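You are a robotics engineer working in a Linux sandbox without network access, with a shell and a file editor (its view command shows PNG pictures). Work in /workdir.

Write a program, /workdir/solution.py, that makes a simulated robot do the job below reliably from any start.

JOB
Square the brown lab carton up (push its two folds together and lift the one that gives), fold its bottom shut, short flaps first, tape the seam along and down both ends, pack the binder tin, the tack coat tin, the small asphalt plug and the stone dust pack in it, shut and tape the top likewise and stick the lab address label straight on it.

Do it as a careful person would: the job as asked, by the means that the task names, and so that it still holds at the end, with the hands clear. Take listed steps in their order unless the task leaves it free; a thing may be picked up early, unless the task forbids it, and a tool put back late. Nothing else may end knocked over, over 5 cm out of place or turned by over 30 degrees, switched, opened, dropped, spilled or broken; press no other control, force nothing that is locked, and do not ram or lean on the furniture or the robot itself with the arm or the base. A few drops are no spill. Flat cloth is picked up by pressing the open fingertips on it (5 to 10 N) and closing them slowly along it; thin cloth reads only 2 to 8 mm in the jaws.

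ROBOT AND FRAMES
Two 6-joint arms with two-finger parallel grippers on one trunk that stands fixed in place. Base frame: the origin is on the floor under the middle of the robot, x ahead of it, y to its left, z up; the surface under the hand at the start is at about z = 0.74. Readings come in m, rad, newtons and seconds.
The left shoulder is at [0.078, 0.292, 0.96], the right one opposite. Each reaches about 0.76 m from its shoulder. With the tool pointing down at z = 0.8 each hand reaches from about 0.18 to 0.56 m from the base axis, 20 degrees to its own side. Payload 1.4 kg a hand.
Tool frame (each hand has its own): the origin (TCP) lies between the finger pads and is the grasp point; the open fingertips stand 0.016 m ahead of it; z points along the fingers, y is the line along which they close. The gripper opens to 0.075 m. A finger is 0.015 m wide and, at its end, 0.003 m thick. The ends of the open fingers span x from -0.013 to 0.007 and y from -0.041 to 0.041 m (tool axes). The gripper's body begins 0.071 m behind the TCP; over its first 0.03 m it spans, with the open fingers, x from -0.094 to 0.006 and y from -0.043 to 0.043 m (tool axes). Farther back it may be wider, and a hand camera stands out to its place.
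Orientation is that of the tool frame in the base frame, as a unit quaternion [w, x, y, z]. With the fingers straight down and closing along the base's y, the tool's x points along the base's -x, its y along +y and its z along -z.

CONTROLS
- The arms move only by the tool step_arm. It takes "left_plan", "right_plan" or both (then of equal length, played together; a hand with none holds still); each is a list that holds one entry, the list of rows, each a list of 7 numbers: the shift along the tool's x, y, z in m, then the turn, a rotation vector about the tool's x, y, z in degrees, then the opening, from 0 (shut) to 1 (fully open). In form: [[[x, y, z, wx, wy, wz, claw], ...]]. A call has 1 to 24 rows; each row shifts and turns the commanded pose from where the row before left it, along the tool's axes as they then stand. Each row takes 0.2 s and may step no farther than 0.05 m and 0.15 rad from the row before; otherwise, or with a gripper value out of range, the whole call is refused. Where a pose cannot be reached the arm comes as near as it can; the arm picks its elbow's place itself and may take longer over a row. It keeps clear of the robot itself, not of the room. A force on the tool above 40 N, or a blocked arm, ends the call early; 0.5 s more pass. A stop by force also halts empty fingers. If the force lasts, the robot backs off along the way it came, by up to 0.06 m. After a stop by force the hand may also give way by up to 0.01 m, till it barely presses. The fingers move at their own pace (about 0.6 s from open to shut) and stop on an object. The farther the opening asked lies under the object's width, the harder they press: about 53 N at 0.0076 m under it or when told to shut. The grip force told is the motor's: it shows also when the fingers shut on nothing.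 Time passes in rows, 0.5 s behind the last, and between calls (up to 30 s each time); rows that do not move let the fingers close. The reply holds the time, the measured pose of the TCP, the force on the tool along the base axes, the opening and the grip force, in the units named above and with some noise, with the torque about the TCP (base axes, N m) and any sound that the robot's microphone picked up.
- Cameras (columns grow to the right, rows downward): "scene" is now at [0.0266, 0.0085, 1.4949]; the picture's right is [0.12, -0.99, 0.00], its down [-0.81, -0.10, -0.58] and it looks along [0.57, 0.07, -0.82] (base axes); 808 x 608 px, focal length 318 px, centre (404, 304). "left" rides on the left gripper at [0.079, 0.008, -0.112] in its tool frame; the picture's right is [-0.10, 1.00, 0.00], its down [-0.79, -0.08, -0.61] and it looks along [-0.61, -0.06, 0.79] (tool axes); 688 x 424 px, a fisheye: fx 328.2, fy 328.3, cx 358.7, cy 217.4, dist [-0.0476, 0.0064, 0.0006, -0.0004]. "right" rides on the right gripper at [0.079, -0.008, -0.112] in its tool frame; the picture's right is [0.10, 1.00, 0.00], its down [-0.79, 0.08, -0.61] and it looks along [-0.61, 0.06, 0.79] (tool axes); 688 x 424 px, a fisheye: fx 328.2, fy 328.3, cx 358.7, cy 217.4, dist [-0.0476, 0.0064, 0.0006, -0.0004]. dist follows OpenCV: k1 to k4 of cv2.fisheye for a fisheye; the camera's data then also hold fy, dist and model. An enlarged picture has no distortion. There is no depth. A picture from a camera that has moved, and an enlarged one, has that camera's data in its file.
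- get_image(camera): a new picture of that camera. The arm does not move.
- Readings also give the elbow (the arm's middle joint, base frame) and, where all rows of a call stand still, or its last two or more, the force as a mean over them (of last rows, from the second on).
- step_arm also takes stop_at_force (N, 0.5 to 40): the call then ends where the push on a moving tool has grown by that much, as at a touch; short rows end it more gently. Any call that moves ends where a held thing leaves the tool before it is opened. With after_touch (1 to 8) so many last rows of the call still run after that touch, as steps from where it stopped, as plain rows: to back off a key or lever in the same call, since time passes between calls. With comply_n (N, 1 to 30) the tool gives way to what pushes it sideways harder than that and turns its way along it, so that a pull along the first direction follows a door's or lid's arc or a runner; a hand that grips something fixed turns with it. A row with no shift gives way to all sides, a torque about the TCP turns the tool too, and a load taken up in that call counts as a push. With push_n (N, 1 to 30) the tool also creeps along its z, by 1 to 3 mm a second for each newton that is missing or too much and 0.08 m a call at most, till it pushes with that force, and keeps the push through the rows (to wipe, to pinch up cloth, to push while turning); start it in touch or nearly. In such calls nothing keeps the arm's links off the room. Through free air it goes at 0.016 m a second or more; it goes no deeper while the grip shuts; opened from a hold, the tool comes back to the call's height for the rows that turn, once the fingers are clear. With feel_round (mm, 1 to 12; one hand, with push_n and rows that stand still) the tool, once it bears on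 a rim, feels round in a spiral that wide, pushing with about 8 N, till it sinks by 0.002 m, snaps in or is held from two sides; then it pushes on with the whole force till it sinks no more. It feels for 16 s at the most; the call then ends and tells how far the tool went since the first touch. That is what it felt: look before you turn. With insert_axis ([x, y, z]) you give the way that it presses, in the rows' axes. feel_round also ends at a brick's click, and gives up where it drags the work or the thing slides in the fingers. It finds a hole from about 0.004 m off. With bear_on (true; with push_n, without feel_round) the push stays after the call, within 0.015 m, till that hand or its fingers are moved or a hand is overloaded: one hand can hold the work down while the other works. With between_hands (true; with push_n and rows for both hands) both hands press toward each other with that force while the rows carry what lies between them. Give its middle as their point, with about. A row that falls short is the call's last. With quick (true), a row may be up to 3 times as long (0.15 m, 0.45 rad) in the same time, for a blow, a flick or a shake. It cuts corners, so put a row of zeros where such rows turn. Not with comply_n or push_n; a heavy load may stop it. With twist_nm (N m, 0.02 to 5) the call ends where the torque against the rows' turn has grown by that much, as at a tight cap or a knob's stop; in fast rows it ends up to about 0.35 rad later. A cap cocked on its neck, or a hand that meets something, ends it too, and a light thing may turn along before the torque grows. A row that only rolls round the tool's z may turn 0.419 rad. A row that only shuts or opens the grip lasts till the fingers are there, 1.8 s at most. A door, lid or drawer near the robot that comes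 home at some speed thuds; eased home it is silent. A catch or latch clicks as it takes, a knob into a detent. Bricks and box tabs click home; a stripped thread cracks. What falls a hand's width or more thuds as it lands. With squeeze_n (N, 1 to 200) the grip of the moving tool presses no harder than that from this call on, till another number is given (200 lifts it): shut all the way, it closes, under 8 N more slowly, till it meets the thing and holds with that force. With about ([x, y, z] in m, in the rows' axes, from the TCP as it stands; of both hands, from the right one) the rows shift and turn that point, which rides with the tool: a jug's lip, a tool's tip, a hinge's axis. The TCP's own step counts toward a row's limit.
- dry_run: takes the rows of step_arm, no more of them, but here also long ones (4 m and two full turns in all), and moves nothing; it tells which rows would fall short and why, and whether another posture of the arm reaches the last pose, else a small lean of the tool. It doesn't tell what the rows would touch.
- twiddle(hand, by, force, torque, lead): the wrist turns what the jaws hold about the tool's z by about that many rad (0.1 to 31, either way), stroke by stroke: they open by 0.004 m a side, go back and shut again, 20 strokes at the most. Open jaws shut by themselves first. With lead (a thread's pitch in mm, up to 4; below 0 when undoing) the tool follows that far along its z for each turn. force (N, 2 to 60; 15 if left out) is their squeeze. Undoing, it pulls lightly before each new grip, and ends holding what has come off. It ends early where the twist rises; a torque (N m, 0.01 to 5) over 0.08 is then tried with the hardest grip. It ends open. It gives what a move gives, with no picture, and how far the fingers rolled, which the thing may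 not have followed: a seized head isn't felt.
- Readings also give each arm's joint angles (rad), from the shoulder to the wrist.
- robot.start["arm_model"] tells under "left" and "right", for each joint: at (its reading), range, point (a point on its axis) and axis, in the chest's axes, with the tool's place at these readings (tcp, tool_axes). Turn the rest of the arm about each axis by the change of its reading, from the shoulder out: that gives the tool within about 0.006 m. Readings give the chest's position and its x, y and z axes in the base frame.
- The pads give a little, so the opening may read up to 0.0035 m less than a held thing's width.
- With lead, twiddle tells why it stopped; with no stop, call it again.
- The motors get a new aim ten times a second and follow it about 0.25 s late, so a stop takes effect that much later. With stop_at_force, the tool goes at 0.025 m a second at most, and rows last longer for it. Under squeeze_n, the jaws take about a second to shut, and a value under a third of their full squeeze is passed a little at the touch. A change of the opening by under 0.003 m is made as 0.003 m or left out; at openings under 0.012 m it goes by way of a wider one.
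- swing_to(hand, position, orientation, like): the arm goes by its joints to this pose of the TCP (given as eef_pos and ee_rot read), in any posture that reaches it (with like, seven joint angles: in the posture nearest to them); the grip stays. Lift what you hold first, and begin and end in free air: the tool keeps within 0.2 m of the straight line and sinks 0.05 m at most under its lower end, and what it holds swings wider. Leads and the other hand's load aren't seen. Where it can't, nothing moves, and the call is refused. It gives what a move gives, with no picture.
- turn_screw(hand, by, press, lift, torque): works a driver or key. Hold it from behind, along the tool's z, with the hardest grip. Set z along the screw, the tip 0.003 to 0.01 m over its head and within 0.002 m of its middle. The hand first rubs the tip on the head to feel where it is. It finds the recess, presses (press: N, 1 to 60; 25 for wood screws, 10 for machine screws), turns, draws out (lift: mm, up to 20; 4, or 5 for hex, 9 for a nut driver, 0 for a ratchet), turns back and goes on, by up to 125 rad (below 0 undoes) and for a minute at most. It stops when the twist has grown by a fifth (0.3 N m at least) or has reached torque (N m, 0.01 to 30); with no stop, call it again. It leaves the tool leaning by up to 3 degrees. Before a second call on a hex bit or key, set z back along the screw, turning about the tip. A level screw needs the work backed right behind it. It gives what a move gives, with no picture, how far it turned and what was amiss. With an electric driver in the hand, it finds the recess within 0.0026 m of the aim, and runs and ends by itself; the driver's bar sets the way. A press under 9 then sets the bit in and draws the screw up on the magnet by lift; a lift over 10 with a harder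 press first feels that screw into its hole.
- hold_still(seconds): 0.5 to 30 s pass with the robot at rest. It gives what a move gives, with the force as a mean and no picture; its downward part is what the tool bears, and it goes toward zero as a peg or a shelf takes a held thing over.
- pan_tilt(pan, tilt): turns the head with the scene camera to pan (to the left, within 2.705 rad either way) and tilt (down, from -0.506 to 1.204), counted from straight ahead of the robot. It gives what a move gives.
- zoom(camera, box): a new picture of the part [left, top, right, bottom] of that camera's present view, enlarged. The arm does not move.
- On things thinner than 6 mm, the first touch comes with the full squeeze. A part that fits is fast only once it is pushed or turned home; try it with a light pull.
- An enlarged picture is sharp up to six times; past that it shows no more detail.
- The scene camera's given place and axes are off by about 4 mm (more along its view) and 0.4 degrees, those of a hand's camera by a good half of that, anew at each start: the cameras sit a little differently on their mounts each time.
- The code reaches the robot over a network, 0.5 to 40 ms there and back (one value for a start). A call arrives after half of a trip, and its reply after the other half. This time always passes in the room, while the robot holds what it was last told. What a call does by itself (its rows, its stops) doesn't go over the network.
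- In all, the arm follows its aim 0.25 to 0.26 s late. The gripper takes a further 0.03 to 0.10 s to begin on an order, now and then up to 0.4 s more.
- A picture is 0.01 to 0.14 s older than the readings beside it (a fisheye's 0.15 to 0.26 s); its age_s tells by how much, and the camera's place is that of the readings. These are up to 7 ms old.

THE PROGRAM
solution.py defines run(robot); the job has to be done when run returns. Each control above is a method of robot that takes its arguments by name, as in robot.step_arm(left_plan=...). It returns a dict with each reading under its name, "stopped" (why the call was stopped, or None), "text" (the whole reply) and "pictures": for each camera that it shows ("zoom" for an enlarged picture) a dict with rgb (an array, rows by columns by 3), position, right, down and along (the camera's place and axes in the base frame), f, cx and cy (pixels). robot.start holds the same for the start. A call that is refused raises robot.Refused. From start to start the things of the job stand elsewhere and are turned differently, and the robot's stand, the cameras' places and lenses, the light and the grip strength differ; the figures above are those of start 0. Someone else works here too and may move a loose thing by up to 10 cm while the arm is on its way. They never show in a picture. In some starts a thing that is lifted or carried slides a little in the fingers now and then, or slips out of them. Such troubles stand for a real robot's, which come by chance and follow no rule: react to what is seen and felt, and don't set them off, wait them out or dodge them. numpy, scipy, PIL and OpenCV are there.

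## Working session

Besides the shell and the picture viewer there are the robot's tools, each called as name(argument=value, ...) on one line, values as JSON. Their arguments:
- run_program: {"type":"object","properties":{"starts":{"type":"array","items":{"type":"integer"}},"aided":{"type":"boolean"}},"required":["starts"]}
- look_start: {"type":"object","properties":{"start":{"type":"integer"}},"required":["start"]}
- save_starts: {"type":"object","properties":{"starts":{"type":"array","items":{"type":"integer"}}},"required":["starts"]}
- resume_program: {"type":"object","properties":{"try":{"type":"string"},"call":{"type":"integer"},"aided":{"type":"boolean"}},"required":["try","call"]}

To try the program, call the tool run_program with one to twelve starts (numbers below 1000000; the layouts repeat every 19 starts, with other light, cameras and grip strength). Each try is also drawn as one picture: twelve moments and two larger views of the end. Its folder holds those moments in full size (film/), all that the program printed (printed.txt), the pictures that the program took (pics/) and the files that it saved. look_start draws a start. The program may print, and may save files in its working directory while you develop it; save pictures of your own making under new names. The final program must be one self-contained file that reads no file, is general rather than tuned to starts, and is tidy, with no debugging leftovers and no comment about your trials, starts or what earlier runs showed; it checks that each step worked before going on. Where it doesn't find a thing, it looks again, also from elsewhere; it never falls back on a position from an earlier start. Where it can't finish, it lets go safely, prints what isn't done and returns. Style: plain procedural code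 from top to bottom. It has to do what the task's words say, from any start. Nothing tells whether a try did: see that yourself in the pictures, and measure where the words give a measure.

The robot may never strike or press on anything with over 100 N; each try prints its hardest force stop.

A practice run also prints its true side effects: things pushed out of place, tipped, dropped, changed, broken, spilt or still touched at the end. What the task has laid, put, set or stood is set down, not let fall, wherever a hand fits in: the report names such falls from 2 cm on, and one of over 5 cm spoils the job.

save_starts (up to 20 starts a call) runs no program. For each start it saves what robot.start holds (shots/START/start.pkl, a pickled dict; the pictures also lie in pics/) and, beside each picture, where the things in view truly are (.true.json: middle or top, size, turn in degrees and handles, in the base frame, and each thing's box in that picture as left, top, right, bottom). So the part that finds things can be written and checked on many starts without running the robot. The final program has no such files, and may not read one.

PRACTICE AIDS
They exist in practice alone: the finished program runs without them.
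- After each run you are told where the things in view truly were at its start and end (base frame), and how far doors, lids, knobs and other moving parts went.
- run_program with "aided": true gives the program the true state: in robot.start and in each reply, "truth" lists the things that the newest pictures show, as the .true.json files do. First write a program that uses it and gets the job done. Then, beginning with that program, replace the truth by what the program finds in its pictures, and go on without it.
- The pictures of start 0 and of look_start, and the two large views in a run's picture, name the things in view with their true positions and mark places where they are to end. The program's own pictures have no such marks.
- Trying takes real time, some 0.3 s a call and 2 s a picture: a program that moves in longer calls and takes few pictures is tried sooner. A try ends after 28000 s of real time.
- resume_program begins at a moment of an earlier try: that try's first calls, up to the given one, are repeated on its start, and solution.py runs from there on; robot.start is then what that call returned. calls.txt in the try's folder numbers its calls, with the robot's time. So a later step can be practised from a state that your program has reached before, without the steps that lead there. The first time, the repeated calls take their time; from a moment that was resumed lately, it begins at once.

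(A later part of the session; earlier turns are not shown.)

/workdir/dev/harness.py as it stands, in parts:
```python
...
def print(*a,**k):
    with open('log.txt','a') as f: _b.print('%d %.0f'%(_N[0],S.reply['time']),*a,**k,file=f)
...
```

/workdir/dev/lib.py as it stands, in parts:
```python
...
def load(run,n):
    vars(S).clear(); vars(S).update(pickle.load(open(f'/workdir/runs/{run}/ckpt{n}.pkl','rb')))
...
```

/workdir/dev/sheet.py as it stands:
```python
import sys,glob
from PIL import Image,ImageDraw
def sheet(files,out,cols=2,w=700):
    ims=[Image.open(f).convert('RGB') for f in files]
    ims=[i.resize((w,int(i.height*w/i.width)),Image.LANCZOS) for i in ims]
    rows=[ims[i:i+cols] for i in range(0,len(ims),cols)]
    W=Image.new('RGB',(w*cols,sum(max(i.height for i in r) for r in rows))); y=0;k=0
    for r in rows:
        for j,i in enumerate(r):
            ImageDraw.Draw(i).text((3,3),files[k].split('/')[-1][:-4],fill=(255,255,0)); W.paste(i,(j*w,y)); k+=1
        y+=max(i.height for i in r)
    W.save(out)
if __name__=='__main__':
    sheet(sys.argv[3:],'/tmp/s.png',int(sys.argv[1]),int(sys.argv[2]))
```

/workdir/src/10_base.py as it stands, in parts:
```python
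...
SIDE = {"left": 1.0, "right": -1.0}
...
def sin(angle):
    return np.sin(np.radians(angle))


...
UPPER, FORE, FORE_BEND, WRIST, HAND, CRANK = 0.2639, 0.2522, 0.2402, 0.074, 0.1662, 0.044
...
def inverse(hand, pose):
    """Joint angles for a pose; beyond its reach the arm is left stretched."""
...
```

```bash
cd /workdir; cp solution.py /tmp/solution_092.py; rm -rf /tmp/src_092; cp -r src /tmp/src_092; cat src/80_packing.py; cat src/60_handling.py
```

```text
# ---------------------------------------------------------------- packing

SLOTS = {"binder tin": (1, None), PACK: (-1, None),  # two stacks that the short flaps can swing past:
         "tack coat tin": (1, "binder tin"), "small asphalt plug": (-1, PACK)}  # the side, and what lies under
SNUG = 0.008


def item_width(name):
    return 2 * ITEMS[name][1][1]


def item_grasps(hand, name, item, pitches=(0, 15, 25, 35, 43, 50, 55)):
    """Ways to grip a thing by its sides, the plainest first. A box turns into line with the fingers."""
    radial = heading(item.at - base(hand)[:2])
    along = (item.yaw - radial + 90) % 180 - 90
    offs = along + np.array([0, -180 * np.sign(along), 12, -12]) if name == PACK else (0, 30, -30, 60, -60, 90, -90)
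    for off, pitch in product(offs, pitches):
        R = tool(radial + off, pitch)
        beyond = (0.004 if name == PACK else 0.014) * ramp(pitch, 10, 40) * toward(radial + off)
        yield tip_at(level(item.at, TABLE + 0.012 + 0.012 * ramp(pitch, 35, 55)) + beyond, R)


def best_grasp(name, item, world):
    """A hand and its grasp, and the room that they have."""
    hands = sorted(SIDE, key=lambda hand: apart(base(hand), item.at))
    return roomiest([(hand, grasp) for hand in hands for grasp in item_grasps(hand, name, item)],
                    lambda option: access(*option, world, OPEN), SNUG)


def packing_grasp(name, item, world):
    """The right hand's grasp from straight above, and its room. The robot keeps its fingers well off its body."""
    def measures(grasp):
        yield from access("right", grasp, world, OPEN)
        yield gaps(stacked(BODY), arm_cloud("right", command("right", grasp), OPEN)[0]).min() - 0.018
    return roomiest(item_grasps("right", name, item, [0]), measures, 2 * SNUG)


def take_item(hand, name, grasp):
    take(hand, name, grasp, OPEN, item_width(name), 1.2, 18)
    lift(hand)


def drag_item(name):
    """With a fingertip on its top, slide a thing to where it can be gripped."""
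    item, world = S.things[name], obstacles([name])
    hand = nearer_hand(item.at)
    radial, top = heading(item.at - base(hand)[:2]), TABLE + 2 * ITEMS[name][1][2]
    crowded = min(0.002, spacing(name, item) - SNUG - 0.002)

    def finger(at, beyond, R):
        return tip_at(level(at, top) + beyond * toward(radial), R)

    def measures(option):
        way, *style = option
        for share in (0, 1, 0.25, 0.5, 0.75):
            yield from access(hand, finger(item.at + share * way, *style), world, 0.0)
            yield spacing(name, changed(item, at=item.at + share * way)) - crowded
        yield best_grasp(name, changed(item, at=item.at + way), world)[1]

    ways = [length * toward(radial + 180 + turn)[:2] for length, turn in product((0.06, 0.1, 0.15), (0, 30, -30, 60, -60, 90, -90))]
    slants = [tool(radial, pitch, roll) for pitch, roll in product((20, 32, 42), (90, -90, 110, -110))]
    way, *style = choose(product(ways, (0.006, -0.002, -0.009, -0.015), slants), measures, f"slide the {name}", 0.005)
    travel({hand: above(finger(item.at, *style), HOVER)}, 0.0)
    start = finger(spot(hand, name).at, *style)
    move({hand: [moved(start, 0.012 * Z)]})
    settle({hand: moved(start, 0.012 * Z)}, 0.002)
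    move({hand: [pushing(hand, moved(start, share * level(way, 0)), -6 * Z) for share in (0, 0.5, 1.15)]}, 0.005)
    note(name, changed(item, at=item.at + way))
    move({hand: [moved(start, level(way, 0.01)), above(moved(start, level(way, 0)), HOVER)]}, 0.015)


def move_item(name, spots, suits):
    """Carry a thing to the first free spot that suits."""
    for _ in range(3):
        item, world = S.things[name], obstacles([name])
        (hand, grasp), free = best_grasp(name, item, world)
        if free > 0.004:
            break
        drag_item(name)
        locate(name)
    else:
        raise Trouble(f"the {name} is out of reach")

    def measures(target):
        yield spacing(name, target) - 0.025
        yield from access(hand, carried(grasp, item, target), world, OPEN)
        yield suits(target)

    swing = heading(item.at - base(hand)[:2])
    target = choose((SimpleNamespace(at=spot, yaw=item.yaw + heading(spot - base(hand)[:2]) - swing + turn)
                     for spot, turn in product(np.array(spots), (0, 30, -30, 60, -60)) if spot[0] > S.table[0] + 0.06),
                    measures, f"put the {name} down", SNUG)
    take_item(hand, name, grasp)
    put_down(hand, target)


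def keep_in_reach(name):
    """Move a thing aside if the carton is going to stand too close in front of it."""
    standing = changed(work_places(S.things["carton"])[0], stance="upright")
    worlds = [obstacles([name, "table"], carton=changed(standing, at=standing.at + (0.015, dy))) for dy in (-0.025, 0.025)]

    def suits(item):
        clear = gaps(stacked(shape("carton", standing)), skin(shape(name, item))).min() - 0.05
        return min(clear, *(best_grasp(name, item, world)[1] for world in worlds))

    if suits(locate(name)) < 0.004 and -0.3 < S.things[name].at[1] < 0.2:
        spots = product(np.arange(0.5, 0.66, 0.05), np.r_[-0.55:-0.36:0.06, 0.16:0.5:0.06])
        move_item(name, sorted(spots, key=lambda spot: apart(spot, S.things[name].at)), suits)


def way_in(name):
    """The hand's poses from over the carton down to a thing's place in it, leaning away from the long wall."""
    (centre, u, v), (side, under), half = frame(), SLOTS[name], ITEMS[name][1]
    lean, across = (15, 0.038) if side > 0 else (7, 0.032)  # the wrist's housing has to clear the far flap
    R = rot(u, side * lean) @ tool(heading(u) + 180)
    rest = BOARD + 0.002 + (2 * ITEMS[under][1][2] if under else 0) + half[2] + half[1] * sin(lean)
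    return [tip_at(level(centre + side * share * across * v, TABLE + height) + 0.006 * R[:, 2], R)
            for share, height in ((0.53, 0.245), (0.66, 0.17), (0.9, 0.115), (1, rest + 0.035), (1, rest))]


def gone_in(name):
    """Whether a thing has left the fingers over the carton and is not to be seen beside it."""
    centre, u, v = frame()
    way = level(S.things[name].at - centre[:2], 0) if name in S.things else np.zeros(3)
    if abs(way @ u) > LONG / 2 or abs(way @ v) > SHORT / 2:
        return False
    S.things.pop(name, None)
    if thing := seen_from_head(name, search(name, S.overview)):
        note(name, thing)
    return not thing


def pack(name):
    """The right hand takes a thing from straight above; one that lies too far for that is brought nearer first."""
    bring_carton(work_places)
    if gone_in(name):
        return
    for needed in (0.01, 0.005, 0.003):
        item, world = locate(name), obstacles([name, "table"])
        grasp, free = packing_grasp(name, item, world)
        if free > needed:
            break
        spots = product(np.arange(0.24, 0.53, 0.03), np.r_[-0.5:-0.33:0.04, 0.06:0.2:0.02])
        move_item(name, sorted(spots, key=lambda spot: abs(apart(spot, base("right")) - 0.4) + 0.1 * apart(spot, item.at)),
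                  lambda target: packing_grasp(name, target, world)[1] / 2)
    else:
        raise Trouble(f"the {name} can't be taken from above")
    carton = see_carton()
    take_item("right", name, grasp)
    over, *down, goal = way_in(name)
    travel({"right": over})
    check_load("right")
    for stop in down:
        move({"right": [stop]}, 0.012)
        settle({"right": stop}, 0.002)
    lower("right", goal, item_width(name) + 0.008)
    move({"right": down[-1:]}, 0.006)
    move({"right": [*down[-2::-1], over]}, 0.015)
    park()
    if apart(see_carton().at, carton.at) > 0.02:
        raise Trouble("the carton has moved under the hand")


# ---------------------------------------------------------------- taking and putting down

HOVER = 0.07


def carried(grasp, thing, target):
    """The hand's pose when the thing that it grasps has got to a target."""
    turn = rot(Z, target.yaw - thing.yaw)
    return level(target.at, 0) + turn @ (grasp[0] - level(thing.at, 0)), turn @ grasp[1]


def above(pose, height):
    return moved(pose, height * (Z - pose[1][:, 2]) / 2)


def access(hand, pose, world, opening):
    """The room at a pose and above it. A nearly stretched arm counts as cramped, since it moves and feels poorly."""
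    yield 0.03 * (inverse(hand, (pose[0] - S.error[hand][6:9], pose[1]))[2] - FORE_BEND - 0.15)
    yield from (room(hand, stop, world, opening) for stop in (pose, eased(hand, above(pose, HOVER))))


def choose(options, measure, what, enough=0.012, least=0.0):
    option, free = roomiest(options, measure, enough)
    if free < least:
        raise Trouble(f"there is no room to {what}")
    return option


def spot(hand, name):
    """Check with the hand's camera that a thing is still in its place; gives that place more exactly."""
    known = S.things[name]
    wait(0.5)
    picture = photo(hand)
    if seen := refine(name, picture, known):
        if LOOKS[name].colour == "dark":  # a slanting view can't tell how far off it is from its shadow
            sight = unit(level(seen.at, LOOKS[name].z) - picture.position)
            away = unit(sight[:2])
            seen.at -= ramp(-sight[2], 0.7, 0.45) * np.clip((seen.at - known.at[:2]) @ away, -0.035, 0.035) * away
        turn = (seen.yaw - known.yaw + 90) % 180 - 90
        if apart(note(name, changed(seen, yaw=known.yaw + turn)).at, known.at) < 0.025 and abs(turn) < 20:
            return S.things[name]
    raise Trouble(f"the {name} is no longer where it was")


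def fasten(hand, name, grasp, weight, centre):
    """From now on the thing goes with the hand."""
    (p, R), thing = grasp, S.things.pop(name)
    S.held[hand] = SimpleNamespace(name=name, thing=thing, grasp=grasp, width=width(hand), weight=weight,
                                   centre=R.T @ (centre - p), skin=(skin(shape(name, thing)) - p) @ R)


def check_load(hand):
    load = S.held[hand]
    if load and abs(width(hand) - load.width) > 0.006:
        S.held[hand], S.things[load.name] = None, changed(load.thing, at=pose(hand)[0][:2])
        raise Trouble(f"the {load.name} slipped out of the fingers")


def take(hand, name, grasp, opening, size, weight, squeeze):
    travel({hand: above(grasp, HOVER)}, opening)
    known, seen = S.things[name], spot(hand, name)
    grasp = carried(grasp, known, seen)
    move({hand: [above(grasp, 0.04)]}, 0.012)
    settle({hand: above(grasp, 0.04)}, 0.002)
    shift(hand, grasp[0] - above(grasp, 0.04)[0], 0.006)
    settle({hand: grasp})
    grip(hand, 0.0, squeeze_n=squeeze)
    wait(0.8)
    if abs(width(hand) - size) > 0.006:
        grip(hand, opening)
        raise Trouble(f"the {name} was not gripped")
    fasten(hand, name, grasp, weight, level(seen.at, grasp[0][2]) + 0.01 * toward(seen.yaw) * (name == "gun"))
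    S.held[hand].opening = opening


def lift(hand):
    move({hand: [above(S.held[hand].grasp, 0.04)]}, 0.006)
    check_load(hand)


def lower(hand, goal, opening):
    """Set the load down and let go of it."""
    check_load(hand)
    move({hand: [moved(goal, 0.012 * Z)]})
    settle({hand: moved(goal, 0.012 * Z)}, 0.002)
    shift(hand, -0.015 * Z, 0.004)
    check_load(hand)
    S.held[hand].weight = 0.0
    play({hand: [S.aim[hand]] * 2})
    grip(hand, opening)
    S.held[hand] = None


def put_down(hand, target):
    load = S.held[hand]
    goal = carried(load.grasp, load.thing, target)
    travel({hand: above(goal, 0.04)})
    lower(hand, goal, load.opening)
    S.things[load.name] = target
    move({hand: [above(S.aim[hand], HOVER)]}, 0.015)


def withdraw():
    """Back out of whatever the hands were doing, and put back what they hold."""
    for hand in sorted(SIDE, key=lambda hand: bool(S.held[hand])):
        here, world = pose(hand), obstacles()
        free = room(hand, here, world)
        if free < 0.02 and apart(here[0], PARK[hand][0]) > 0.05:
            ways = (0.08 * Z, -0.08 * here[1][:, 2], 0.05 * (Z + SIDE[hand] * Y), 0.06 * SIDE[hand] * Y)
            out, _ = roomiest([eased(hand, moved(here, way)) for way in ways],
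                              lambda end: (room(hand, between(here, end, s / 6), world) - free for s in range(2, 7)), -0.003)
            move({hand: [here, out]})
        if S.held[OTHER[hand]]:
            park(hand)
    for hand, load in S.held.items():
        if load and load.name != "label":
            check_load(hand)
            put_down(hand, load.thing)
    park()


def let_go():
    """At the very end: what a hand still holds is set down where it is, and the arms go clear."""
    for hand, load in S.held.items():
        if load and load.name != "label":
            with suppress(Trouble):
                move({hand: [(level(S.aim[hand][0], load.grasp[0][2] - 0.005), S.aim[hand][1])]}, 0.005, stop_at_force=15)
            S.held[hand] = None
            grip(hand, OPEN)
            shift(hand, HOVER * Z)
    park()


# ---------------------------------------------------------------- the tape gun's places

GUN_OPENING = 0.05
TAPING_GRIP = np.array([-0.055, -0.018, 0.003])


def moving_grasps(gun):
    """By the handle, with the camera toward its end."""
    return [(level(gun.at, GUN_Z) + rot(Z, gun.yaw) @ [along, -0.018, 0.003], tool(gun.yaw, pitch))
            for pitch, along in product((0, 12, -12), (-0.075, -0.06))]


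def taping_grasp(gun):
    """By the handle, with the camera toward the roller."""
    return level(gun.at, GUN_Z) + rot(Z, gun.yaw) @ TAPING_GRIP, tool(gun.yaw - 180)


def regauge_gun(on_table=False):
    """The gun may slide and swivel in the fingers; the dark ring on its roll tells the hand's camera how it lies
    in them. While it is still flat on the table, its depth in the fingers is fitted in place of the swivel."""
    load, picture, (p, R) = S.held["right"], photo("right"), pose("right")
    if on_table:
        load.grasp = load.grasp[0], load.grasp[1] @ turned(rotvec(load.grasp[1].T @ R) * Y)
    spokes, radii = np.array([toward(angle) for angle in range(110, 251, 4)]), np.arange(0.02, 0.052, 0.0001)
    red = cv2.GaussianBlur(picture.rgb[..., 0].astype(np.float32), (0, 0), 0.8)

    def grasp(n):
        turn = load.grasp[1] @ rot(Y, 0 if on_table else n[2] / 0.0016)
        return load.grasp[0] + turn @ [n[0], n[1], n[2] * on_table], turn

    def ring(n):
        turn, flat = R @ grasp(n)[1].T, rot(Z, load.thing.yaw)
        return p + turn @ (level(load.thing.at, GUN_Z) + flat @ (GUN_HUB + 0.026 * Z) - grasp(n)[0]), turn @ flat

    def misses(n):
        centre, face = ring(n)
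        return np.linalg.norm(meet(picture, sights, centre, face[:, 2]) - centre, axis=1) - GUN_RING

    numbers = np.zeros(3)
    for _ in range(2):
        centre, face = ring(numbers)
        points = centre + (radii[:, None] * spokes[:, None]) @ face.T
        values = sample(picture, red, points)
        dips = np.minimum(values[:, :-50], values[:, 50:]) / (values[:, 25:-25] + 10)
        sights = (points[np.arange(len(spokes)), 25 + dips.argmax(1)] - picture.position)[dips.max(1) > 1.3]
        fit = len(sights) > 15 and least_squares(misses, numbers, loss="soft_l1", f_scale=0.0002, x_scale=0.001)
        if not fit or np.median(np.abs(fit.fun)) > 0.0005:
            raise Trouble("the gun does not lie right in the fingers")
        numbers = fit.x
    load.grasp = grasp(numbers)


def take_gun(grasp):
    take("right", "gun", grasp, GUN_OPENING, 0.022, 4.9, 200)


def move_gun(targets, for_taping):
    """Carry the gun to the first of some places that has room."""
    gun, here = S.things["gun"], obstacles()

    def measures(option):
        target, grasp = option
        yield from access("right", grasp, here, GUN_OPENING)
        yield spacing("gun", target) - 0.02 * for_taping
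        there = obstacles(gun=target)
        yield from access("right", carried(grasp, gun, target), there, GUN_OPENING)
        if for_taping:
            yield from access("right", taping_grasp(target), there, GUN_OPENING)

    grasps = sorted(moving_grasps(gun), key=lambda grasp: -min(0.012, *access("right", grasp, here, GUN_OPENING)))
    enough = min(0.012, *access("right", grasps[0], here, GUN_OPENING)) - 0.002
    target, grasp = choose(product(targets, grasps[:3]), measures, "put the gun down", enough)
    take_gun(grasp)
    lift("right")
    if S.gun_home is None:
        S.gun_home = S.held["right"].thing
    put_down("right", target)
    if apart(locate("gun").at, target.at) > 0.025:
        raise Trouble("the gun is not where it was put")


def stage_gun():
    """Out of the carton's way, and turned so that it can be taken for taping."""
    locate("gun")
    front, _, right, _ = S.table
    stages = [SimpleNamespace(at=(base("right") + reach * toward(azimuth))[:2], yaw=azimuth + turn)
              for reach, azimuth, turn in product((0.3, 0.34, 0.38, 0.42), range(-75, 0, 8), (95, 80, 110))]
    hubs = [(stage, stage.at + (rot(Z, stage.yaw) @ GUN_HUB)[:2]) for stage in stages]
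    move_gun([stage for stage, (x, y) in sorted(hubs, key=lambda pair: max(pair[1][1], -0.58))
              if x > front + 0.075 and y > right + 0.075], True)


def return_gun():
    """The carton makes way first."""
    home = stacked(shape("gun", S.gun_home))
    bring_carton(lambda carton: [place for y in (-0.04, 0.02) for place in places(carton, work_places(carton)[0].at[0], y)
                                 if gaps(home, skin(shape("carton", place))).min() > 0.05], 0.03)
    locate("gun")
    move_gun([changed(S.gun_home, at=S.gun_home.at + (dx, dy)) for dx, dy in product((0, 0.02, -0.02), (0, -0.02, 0.02))], False)
```

View /workdir/runs/092_start191/film.png

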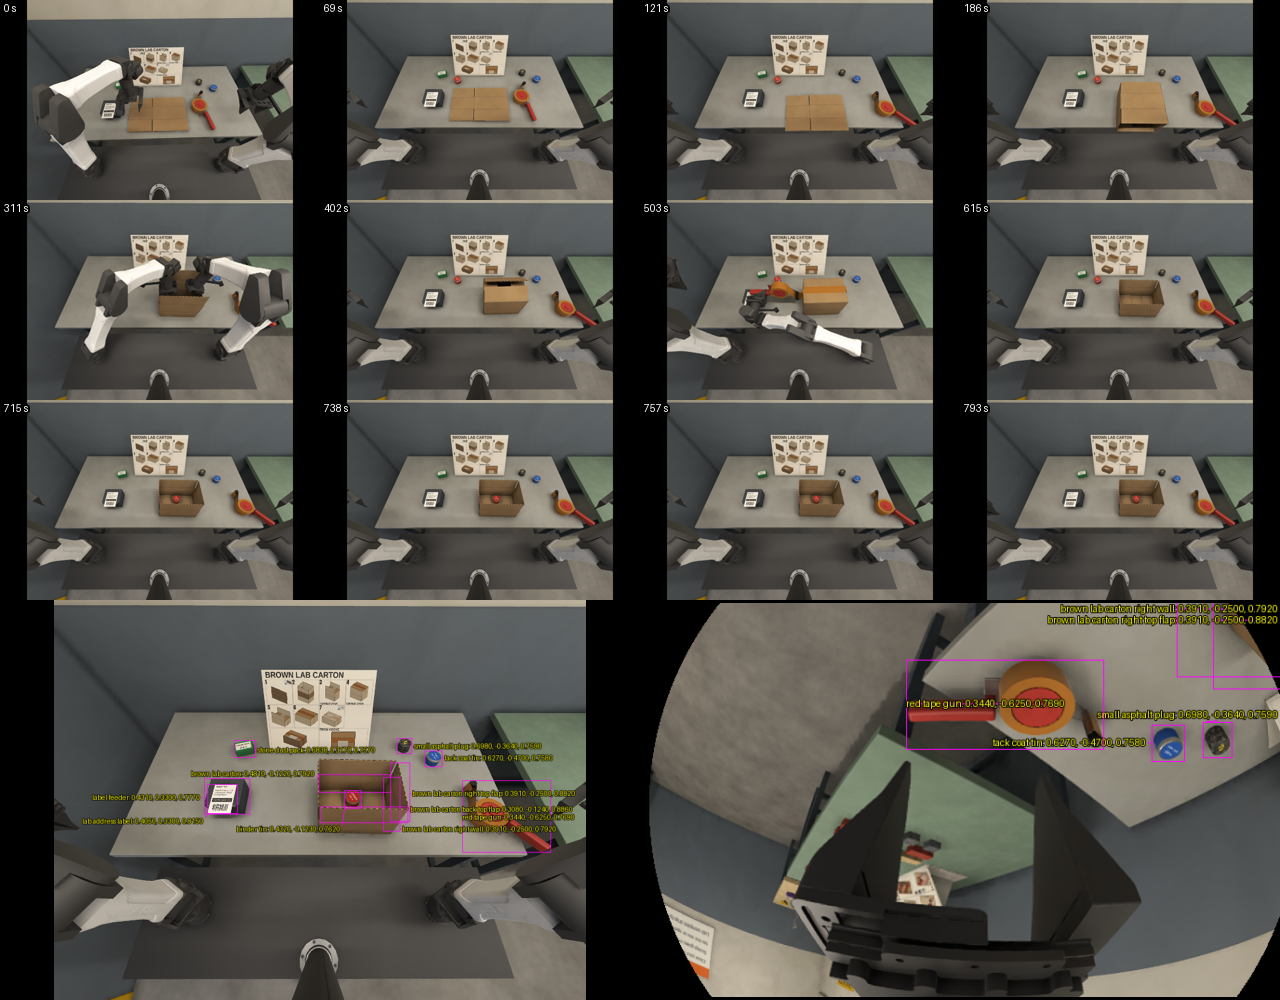

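```bash
cd /workdir/runs/092_start191; ls; ls pics | tail -40 | tr '\n' ' '; wc -l calls.txt; sed -n 405,480p calls.txt | cut -c1-220
```

```text
calls.txt
film
film.png
pics
printed.txt
solution.py
467_scene.json 467_scene.png 468_zoom.json 468_zoom.png 471_left.json 471_left.png 474_scene.json 474_scene.png 475_zoom.json 475_zoom.png 476_zoom.json 476_zoom.png 477_scene.json 477_scene.png 478_zoom.json 478_zoom.png 481_left.json 481_left.png 491_scene.json 491_scene.png 492_zoom.json 492_zoom.png 493_zoom.json 493_zoom.png 494_scene.json 494_scene.png 495_zoom.json 495_zoom.png 498_left.json 498_left.png 505_scene.json 505_scene.png 506_zoom.json 506_zoom.png 507_scene.json 507_scene.png 508_zoom.json 508_zoom.png 511_left.json 511_left.png 478 calls.txt
405 703.0 s step_arm
406 703.8 s step_arm
407 704.5 s swing_to
408 705.2 s swing_to
409 706.6 s step_arm
410 707.3 s swing_to
411 708.0 s swing_to
412 710.3 s step_arm
413 714.3 s step_arm
414 715.0 s swing_to
415 715.0 s get_image
416 715.4 s zoom
417 715.5 s get_image
418 715.8 s zoom
419 720.5 s step_arm
420 721.5 s hold_still
421 721.5 s get_image
422 725.6 s step_arm
423 726.3 s swing_to
424 726.3 s get_image
425 726.7 s zoom
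426 726.8 s zoom
427 726.9 s get_image
428 727.3 s zoom
429 732.0 s step_arm
430 733.0 s hold_still
431 733.0 s get_image
432 737.1 s step_arm
433 737.9 s swing_to
434 737.9 s get_image
435 738.2 s zoom
436 738.4 s zoom
437 738.5 s get_image
438 738.8 s zoom
439 743.4 s step_arm
440 744.4 s hold_still
441 744.4 s get_image
442 745.7 s step_arm
443 746.4 s step_arm
444 747.4 s step_arm
445 748.0 s step_arm
446 748.7 s swing_to
447 749.4 s swing_to
448 751.8 s step_arm
449 755.7 s step_arm
450 756.4 s swing_to
451 756.5 s get_image
452 756.9 s zoom
453 757.0 s zoom
454 757.1 s get_image
455 757.4 s zoom
456 762.4 s step_arm
457 763.4 s hold_still
458 763.4 s get_image
459 765.4 s step_arm
460 766.1 s swing_to
461 766.8 s swing_to
462 769.2 s step_arm
463 773.7 s step_arm
464 774.5 s swing_to
465 774.5 s get_image
466 774.8 s zoom
467 774.9 s get_image
468 775.2 s zoom
469 780.0 s step_arm
470 781.0 s hold_still
471 781.0 s get_image
472 782.8 s step_arm
473 783.9 s step_arm
474 784.7 s swing_to
475 785.4 s swing_to
476 787.7 s step_arm
477 792.3 s step_arm
478 793.0 s swing_to
```

```bash
cd /workdir/runs/092_start191; ls pics/*_left.png | tail -8; cd /workdir; python3 dev/sheet.py 3 1500 $(ls runs/092_start191/pics/*_left.png | tail -6); sed -n 392,412p runs/092_start191/calls.txt | tr '\n' ';'; cat dev/lib.py
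```

```text
pics/346_left.png
pics/385_left.png
pics/443_left.png
pics/461_left.png
pics/471_left.png
pics/481_left.png
pics/498_left.png
pics/511_left.png
392 685.8 s step_arm;393 689.1 s step_arm;394 693.7 s step_arm;395 694.4 s swing_to;396 694.4 s zoom;397 694.5 s get_image;398 694.8 s zoom;399 694.9 s get_image;400 695.2 s zoom;401 699.8 s step_arm;402 700.8 s hold_still;403 700.8 s get_image;404 702.2 s step_arm;405 703.0 s step_arm;406 703.8 s step_arm;407 704.5 s swing_to;408 705.2 s swing_to;409 706.6 s step_arm;410 707.3 s swing_to;411 708.0 s swing_to;412 710.3 s step_arm;import glob,pickle,sys,numpy as np
np.set_printoptions(precision=3,suppress=True,linewidth=200)
for f in sorted(glob.glob('/workdir/src/[0-9]*.py')): exec(compile(open(f).read(),f,'exec'))
def load(run,n):
    vars(S).clear(); vars(S).update(pickle.load(open(f'/workdir/runs/{run}/ckpt{n}.pkl','rb')))
def cloud3(*a):
    p,l,j=arm_cloud(*a); return np.vstack([p,l]),np.r_[np.zeros(len(p)),np.full(len(l),0.036)],j
def detail(poses,w=(0.0,0.022),n=4):
    cl=[]
    for hand,o in zip(SIDE,w):
        points,radii,joints=cloud3(hand,poses[hand],o,False)
        names=sum([[nm]*len(b) for nm,b in zip(('f','f','plate','b1','b2','cam','stalk'),hand_blocks(0.0))],[])+['fore%d'%i for i in range(8)]+['wr1','wr2','wr3']+['up%d'%i for i in range(14)]
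        cl.append((np.vstack([points,np.linspace(joints[1],joints[2],14)]),np.r_[radii,np.full(14,0.027)],np.array(names)))
    (a,ra,na),(b,rb,nb)=cl; D=cdist(a,b)-ra[:,None]-rb; seen={}; g=lambda s:s.rstrip('0123456789') if s[0] in 'fuw' else s
    for k in np.argsort(D.ravel())[:6000]:
        i,j=np.unravel_index(k,D.shape); seen.setdefault((g(na[i]),g(nb[j])),(na[i],nb[j],round(D[i,j]*1000)))
    return ', '.join(' '.join(map(str,v)) for v in list(seen.values())[:n])
```

View /tmp/s.png

```text
read_image /tmp/s.png failed: ret.returncode=1, ret.stderr=b'convert: the picture is 4500x1848 pixels; each side may be at most 4096\n'
```

```bash
cd /workdir; python3 dev/sheet.py 3 560 $(ls runs/092_start191/pics/*_left.png | tail -6)
```

```text
(no output)
```

View /tmp/s.png

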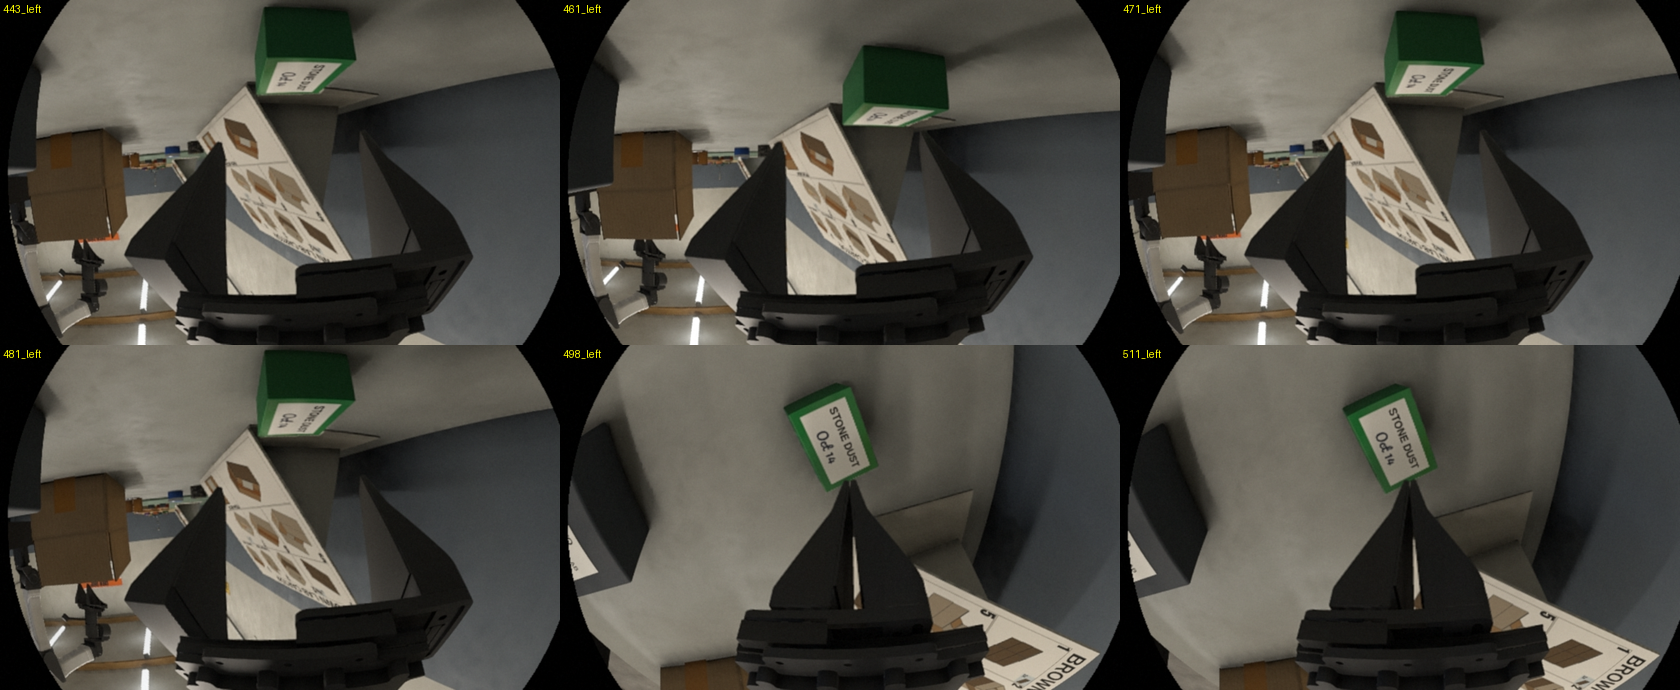

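```bash
cd /workdir; cat runs/092_start191/pics/443_left.json; grep -n "LENS\b" src/*.py | head -4; grep -n "def photo" -A22 src/30_pictures.py; sed -n 1,40p src/30_pictures.py
```

```text
{"position": [0.5988, 0.4736, 0.8333], "right": [0.879, 0.4478, 0.1641], "down": [-0.1761, -0.0149, 0.9842], "along": [0.4431, -0.894, 0.0659], "f": 328.2, "cx": 358.7, "cy": 217.4, "fy": 328.3, "dist": [-0.0476, 0.0064, 0.0006, -0.0004], "model": "fisheye", "age_s": 0.212}src/20_shapes.py:125:LENS = np.array([0.079, 0, -0.112])
src/50_calibrate.py:95:    lens, sight = LENS + 0.008 * SIDE[hand] * Y, unit([-0.45, -0.05 * SIDE[hand], 0.89])
src/75_closing.py:113:        for stop in islice((stop for stop in stops if side * (stop[0] + stop[1] @ LENS - edge) @ u < -0.1), 2):
53:def photo(camera):
54-    return developed(ask("get_image", camera=camera), camera, camera)
55-
56-
57-def close_up(point, radius):
58-    """An enlarged picture of the scene camera round a point."""
59-    wide = S.overview
60-    height, width = wide.rgb.shape[:2]
61-    half = np.clip(radius * wide.f / ((point - wide.position) @ wide.R[:, 2]), height / 12, height / 2 - 1)
62-    half = np.array([half * width / height, half])
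63-    middle = np.clip(project(wide, point), half, [width, height] - half)
64-    return developed(ask("zoom", camera="scene", box=[float(a) for a in (*(middle - half), *(middle + half))]),
65-                     "zoom", "scene")
66-
67-
68-def aimed(picture, point, radius, size=420):
69-    """The part of a picture round a point, as seen by a camera without distortion that looks straight at it."""
70-    along = unit(point - picture.position)
71-    view = changed(picture, R=axes(unit(cross(picture.R[:, 1], along)), along), dist=None,
72-                   f=size / 2 * max(np.linalg.norm(point - picture.position) / radius, 0.7),
73-                   middle=np.full(2, size / 2 - 0.5))
74-    points = view.position + rays(view, np.moveaxis(np.indices((size, size))[::-1], 0, -1))
75-    view.rgb = sample(picture, picture.rgb, points)
# ---------------------------------------------------------------- pictures

def project(picture, points):
    x, y, z = np.moveaxis((points - picture.position) @ picture.R, -1, 0)
    if picture.dist is None:
        scale = 1 / np.maximum(z, 1e-3)
    else:
        radius = np.hypot(x, y) + 1e-12
        angle = np.arctan2(radius, z)
        scale = angle * np.polyval([*picture.dist[::-1], 1], angle ** 2) / radius
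    return np.stack([x * scale, y * scale], -1) * picture.f + picture.middle


def rays(picture, pixels):
    """Lines of sight of a picture without distortion."""
    flat = (np.asarray(pixels, float) - picture.middle) / picture.f
    return np.concatenate([flat, np.ones_like(flat[..., :1])], -1) @ picture.R.T


def meet(picture, sight, point, normal):
    """Where lines of sight meet a plane."""
    return picture.position + sight * ((point - picture.position) @ normal / (sight @ normal))[..., None]


def sample(picture, image, points):
    pixels = project(picture, points).astype(np.float32)
    return cv2.remap(image, pixels[..., 0], pixels[..., 1], cv2.INTER_LINEAR)


def developed(reply, key, camera):
    """A picture of a reply, with the camera's place as the robot tells it."""
    data = reply["pictures"][key]
    R = Rotation.from_matrix(np.column_stack([data["right"], data["down"], data["along"]])).as_matrix()
    picture = SimpleNamespace(camera=camera, rgb=np.asarray(data["rgb"]), f=data["f"], dist=data.get("dist"),
                              middle=np.array([data["cx"], data["cy"]]) - 0.5, told=(np.array(data["position"]), R))
    if camera != "scene":
        p, held = read_pose(S.reply, camera)
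        picture.q = inverse(camera, (p, held))
        picture.mount = held.T @ (picture.told[0] - p), held.T @ R
    return corrected(picture, S.error)
```

```bash
cd /workdir; cat > dev/campose.py <<'E'
"""python3 dev/campose.py RUN [hand] : the motors' joint angles at each hand picture of a run"""
import json,sys,glob
exec(open('/workdir/dev/lib.py').read())
M={'left':(np.array([0.079,0.008,-0.112]),np.column_stack([[-0.10,1,0],[-0.79,-0.08,-0.61],[-0.61,-0.06,0.79]])),'right':(np.array([0.079,-0.008,-0.112]),np.column_stack([[0.10,1,0],[-0.79,0.08,-0.61],[-0.61,0.06,0.79]]))}
for f in sorted(glob.glob('/workdir/runs/%s/pics/*.json'%sys.argv[1]),key=lambda f:int(f.split('/')[-1].split('_')[0])):
    n,h=f.split('/')[-1][:-5].split('_')
    if h not in M or int(n)<int(sys.argv[2]): continue
    d=json.load(open(f)); Rc=np.column_stack([d['right'],d['down'],d['along']]); R=Rotation.from_matrix(Rc@np.linalg.inv(M[h][1])).as_matrix(); p=d['position']-R@M[h][0]
    q=inverse(h,(p,R)); print(n,h,p,'z',R[:,2].round(2),'q',q.round(2),'bend %.2f'%(q[2]-FORE_BEND))
E
python3 dev/campose.py 092_start191 380
```

```text
385 left [0.602 0.175 0.847] z [ 0.49 -0.12 -0.86] q [-0.23  0.89  1.11  0.61 -0.   -0.  ] bend 0.87
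411 right [0.314 0.066 0.843] z [ 0.02 -0.07 -1.  ] q [ 0.99  1.05  0.8   1.34 -0.06 -0.01] bend 0.56
443 left [0.66  0.351 0.837] z [ 0.46 -0.7  -0.55] q [ 0.26  1.24  0.62  0.84 -0.92  1.13] bend 0.38
461 left [0.658 0.353 0.831] z [ 0.44 -0.71 -0.55] q [ 0.27  1.3   0.53  0.91 -0.93  1.16] bend 0.29
471 left [0.662 0.355 0.846] z [ 0.46 -0.7  -0.55] q [ 0.27  1.27  0.54  0.9  -0.92  1.16] bend 0.30
481 left [0.662 0.353 0.844] z [ 0.46 -0.7  -0.55] q [ 0.27  1.25  0.57  0.88 -0.92  1.16] bend 0.33
498 left [0.67  0.314 0.87 ] z [ 0.42 -0.   -0.91] q [-0.06  1.14  0.6   0.97  0.02  1.5 ] bend 0.36
511 left [0.67  0.314 0.868] z [ 0.42 -0.   -0.91] q [-0.06  1.13  0.62  0.96  0.02  1.49] bend 0.38
```

```bash
cd /workdir; cat > /tmp/fr.py <<'E'
exec(open('/workdir/dev/lib.py').read())
for run in sorted(glob.glob('/workdir/runs/09[01]_start*')+glob.glob('/workdir/runs/089_start*')):
    try: f=open(run+'/rec.pkl','rb')
    except: continue
    R=[]
    while True:
        try: R.append(pickle.load(f))
        except EOFError: break
    out=''
    for h in SIDE:
        D=[]
        for r in R:
            w=[a for a,_ in r['where']]
            if r['control']=='step_arm' and h in r['rows'] and any(a in w for a in('take','travel','settle','lift')) and not any(a in w for a in ('carry_carton','tape_seam','square_carton')):
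                q=inverse(h,r['read'][h]); b=q[2]-FORE_BEND; F=np.linalg.norm(r['force'][h]); D.append((b,F,F*0.258*np.sin(b/2)))
        D=np.array(D); s=D[D[:,0]<0.9]
        i=D[:,1].argmax()
        out+=' %s n%3d minb %.2f Fmax %.0f at %.2f tau90 %.2f max %.2f |'%(h[0],len(s),D[:,0].min(),D[i,1],D[i,0],np.percentile(s[:,2],90) if len(s) else 0,s[:,2].max() if len(s) else 0)
    print(run[-12:],out)
E
python3 /tmp/fr.py
```

```text
090_start167  l n 12 minb 0.30 Fmax 18 at 0.38 tau90 0.85 max 1.40 | r n  1 minb 0.80 Fmax 17 at 1.36 tau90 0.60 max 0.60 |
091_start173  l n 24 minb 0.56 Fmax 16 at 0.56 tau90 1.10 max 1.59 | r n 28 minb 0.44 Fmax 12 at 0.96 tau90 0.85 max 1.32 |
091_start175  l n 13 minb 0.46 Fmax 18 at 0.51 tau90 1.40 max 1.46 | r n 22 minb 0.41 Fmax 15 at 0.55 tau90 1.15 max 1.24 |
091_start176  l n 11 minb 0.47 Fmax 16 at 0.47 tau90 1.13 max 1.28 | r n 35 minb 0.56 Fmax 15 at 0.81 tau90 1.30 max 1.53 |
091_start177  l n 21 minb 0.41 Fmax 16 at 0.43 tau90 1.26 max 1.44 | r n 37 minb 0.47 Fmax 18 at 0.63 tau90 1.14 max 1.52 |
091_start180  l n 18 minb 0.38 Fmax 18 at 0.49 tau90 1.21 max 1.52 | r n 27 minb 0.45 Fmax 18 at 0.61 tau90 1.20 max 1.41 |
091_start181  l n  9 minb 0.37 Fmax 13 at 0.95 tau90 1.21 max 1.30 | r n 25 minb 0.43 Fmax 15 at 0.48 tau90 1.00 max 1.22 |
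091_start182  l n 13 minb 0.53 Fmax 14 at 0.82 tau90 1.04 max 1.46 | r n 39 minb 0.46 Fmax 15 at 0.79 tau90 0.96 max 1.48 |
091_start183  l n 31 minb 0.18 Fmax 16 at 0.42 tau90 0.99 max 1.69 | r n 14 minb 0.52 Fmax 13 at 0.58 tau90 1.26 max 1.32 |
091_start184  l n 20 minb 0.40 Fmax 18 at 0.45 tau90 0.94 max 1.01 | r n 14 minb 0.52 Fmax 15 at 0.56 tau90 1.01 max 1.22 |
091_start186  l n 20 minb 0.39 Fmax 15 at 0.39 tau90 1.15 max 1.36 | r n 35 minb 0.41 Fmax 15 at 0.90 tau90 1.29 max 1.63 |
091_start187  l n 16 minb 0.35 Fmax 15 at 0.35 tau90 1.02 max 1.35 | r n 34 minb 0.39 Fmax 14 at 0.68 tau90 1.01 max 1.19 |
091_start189  l n 12 minb 0.78 Fmax 12 at 0.78 tau90 1.14 max 1.21 | r n 24 minb 0.46 Fmax 16 at 0.56 tau90 1.09 max 1.18 |
```

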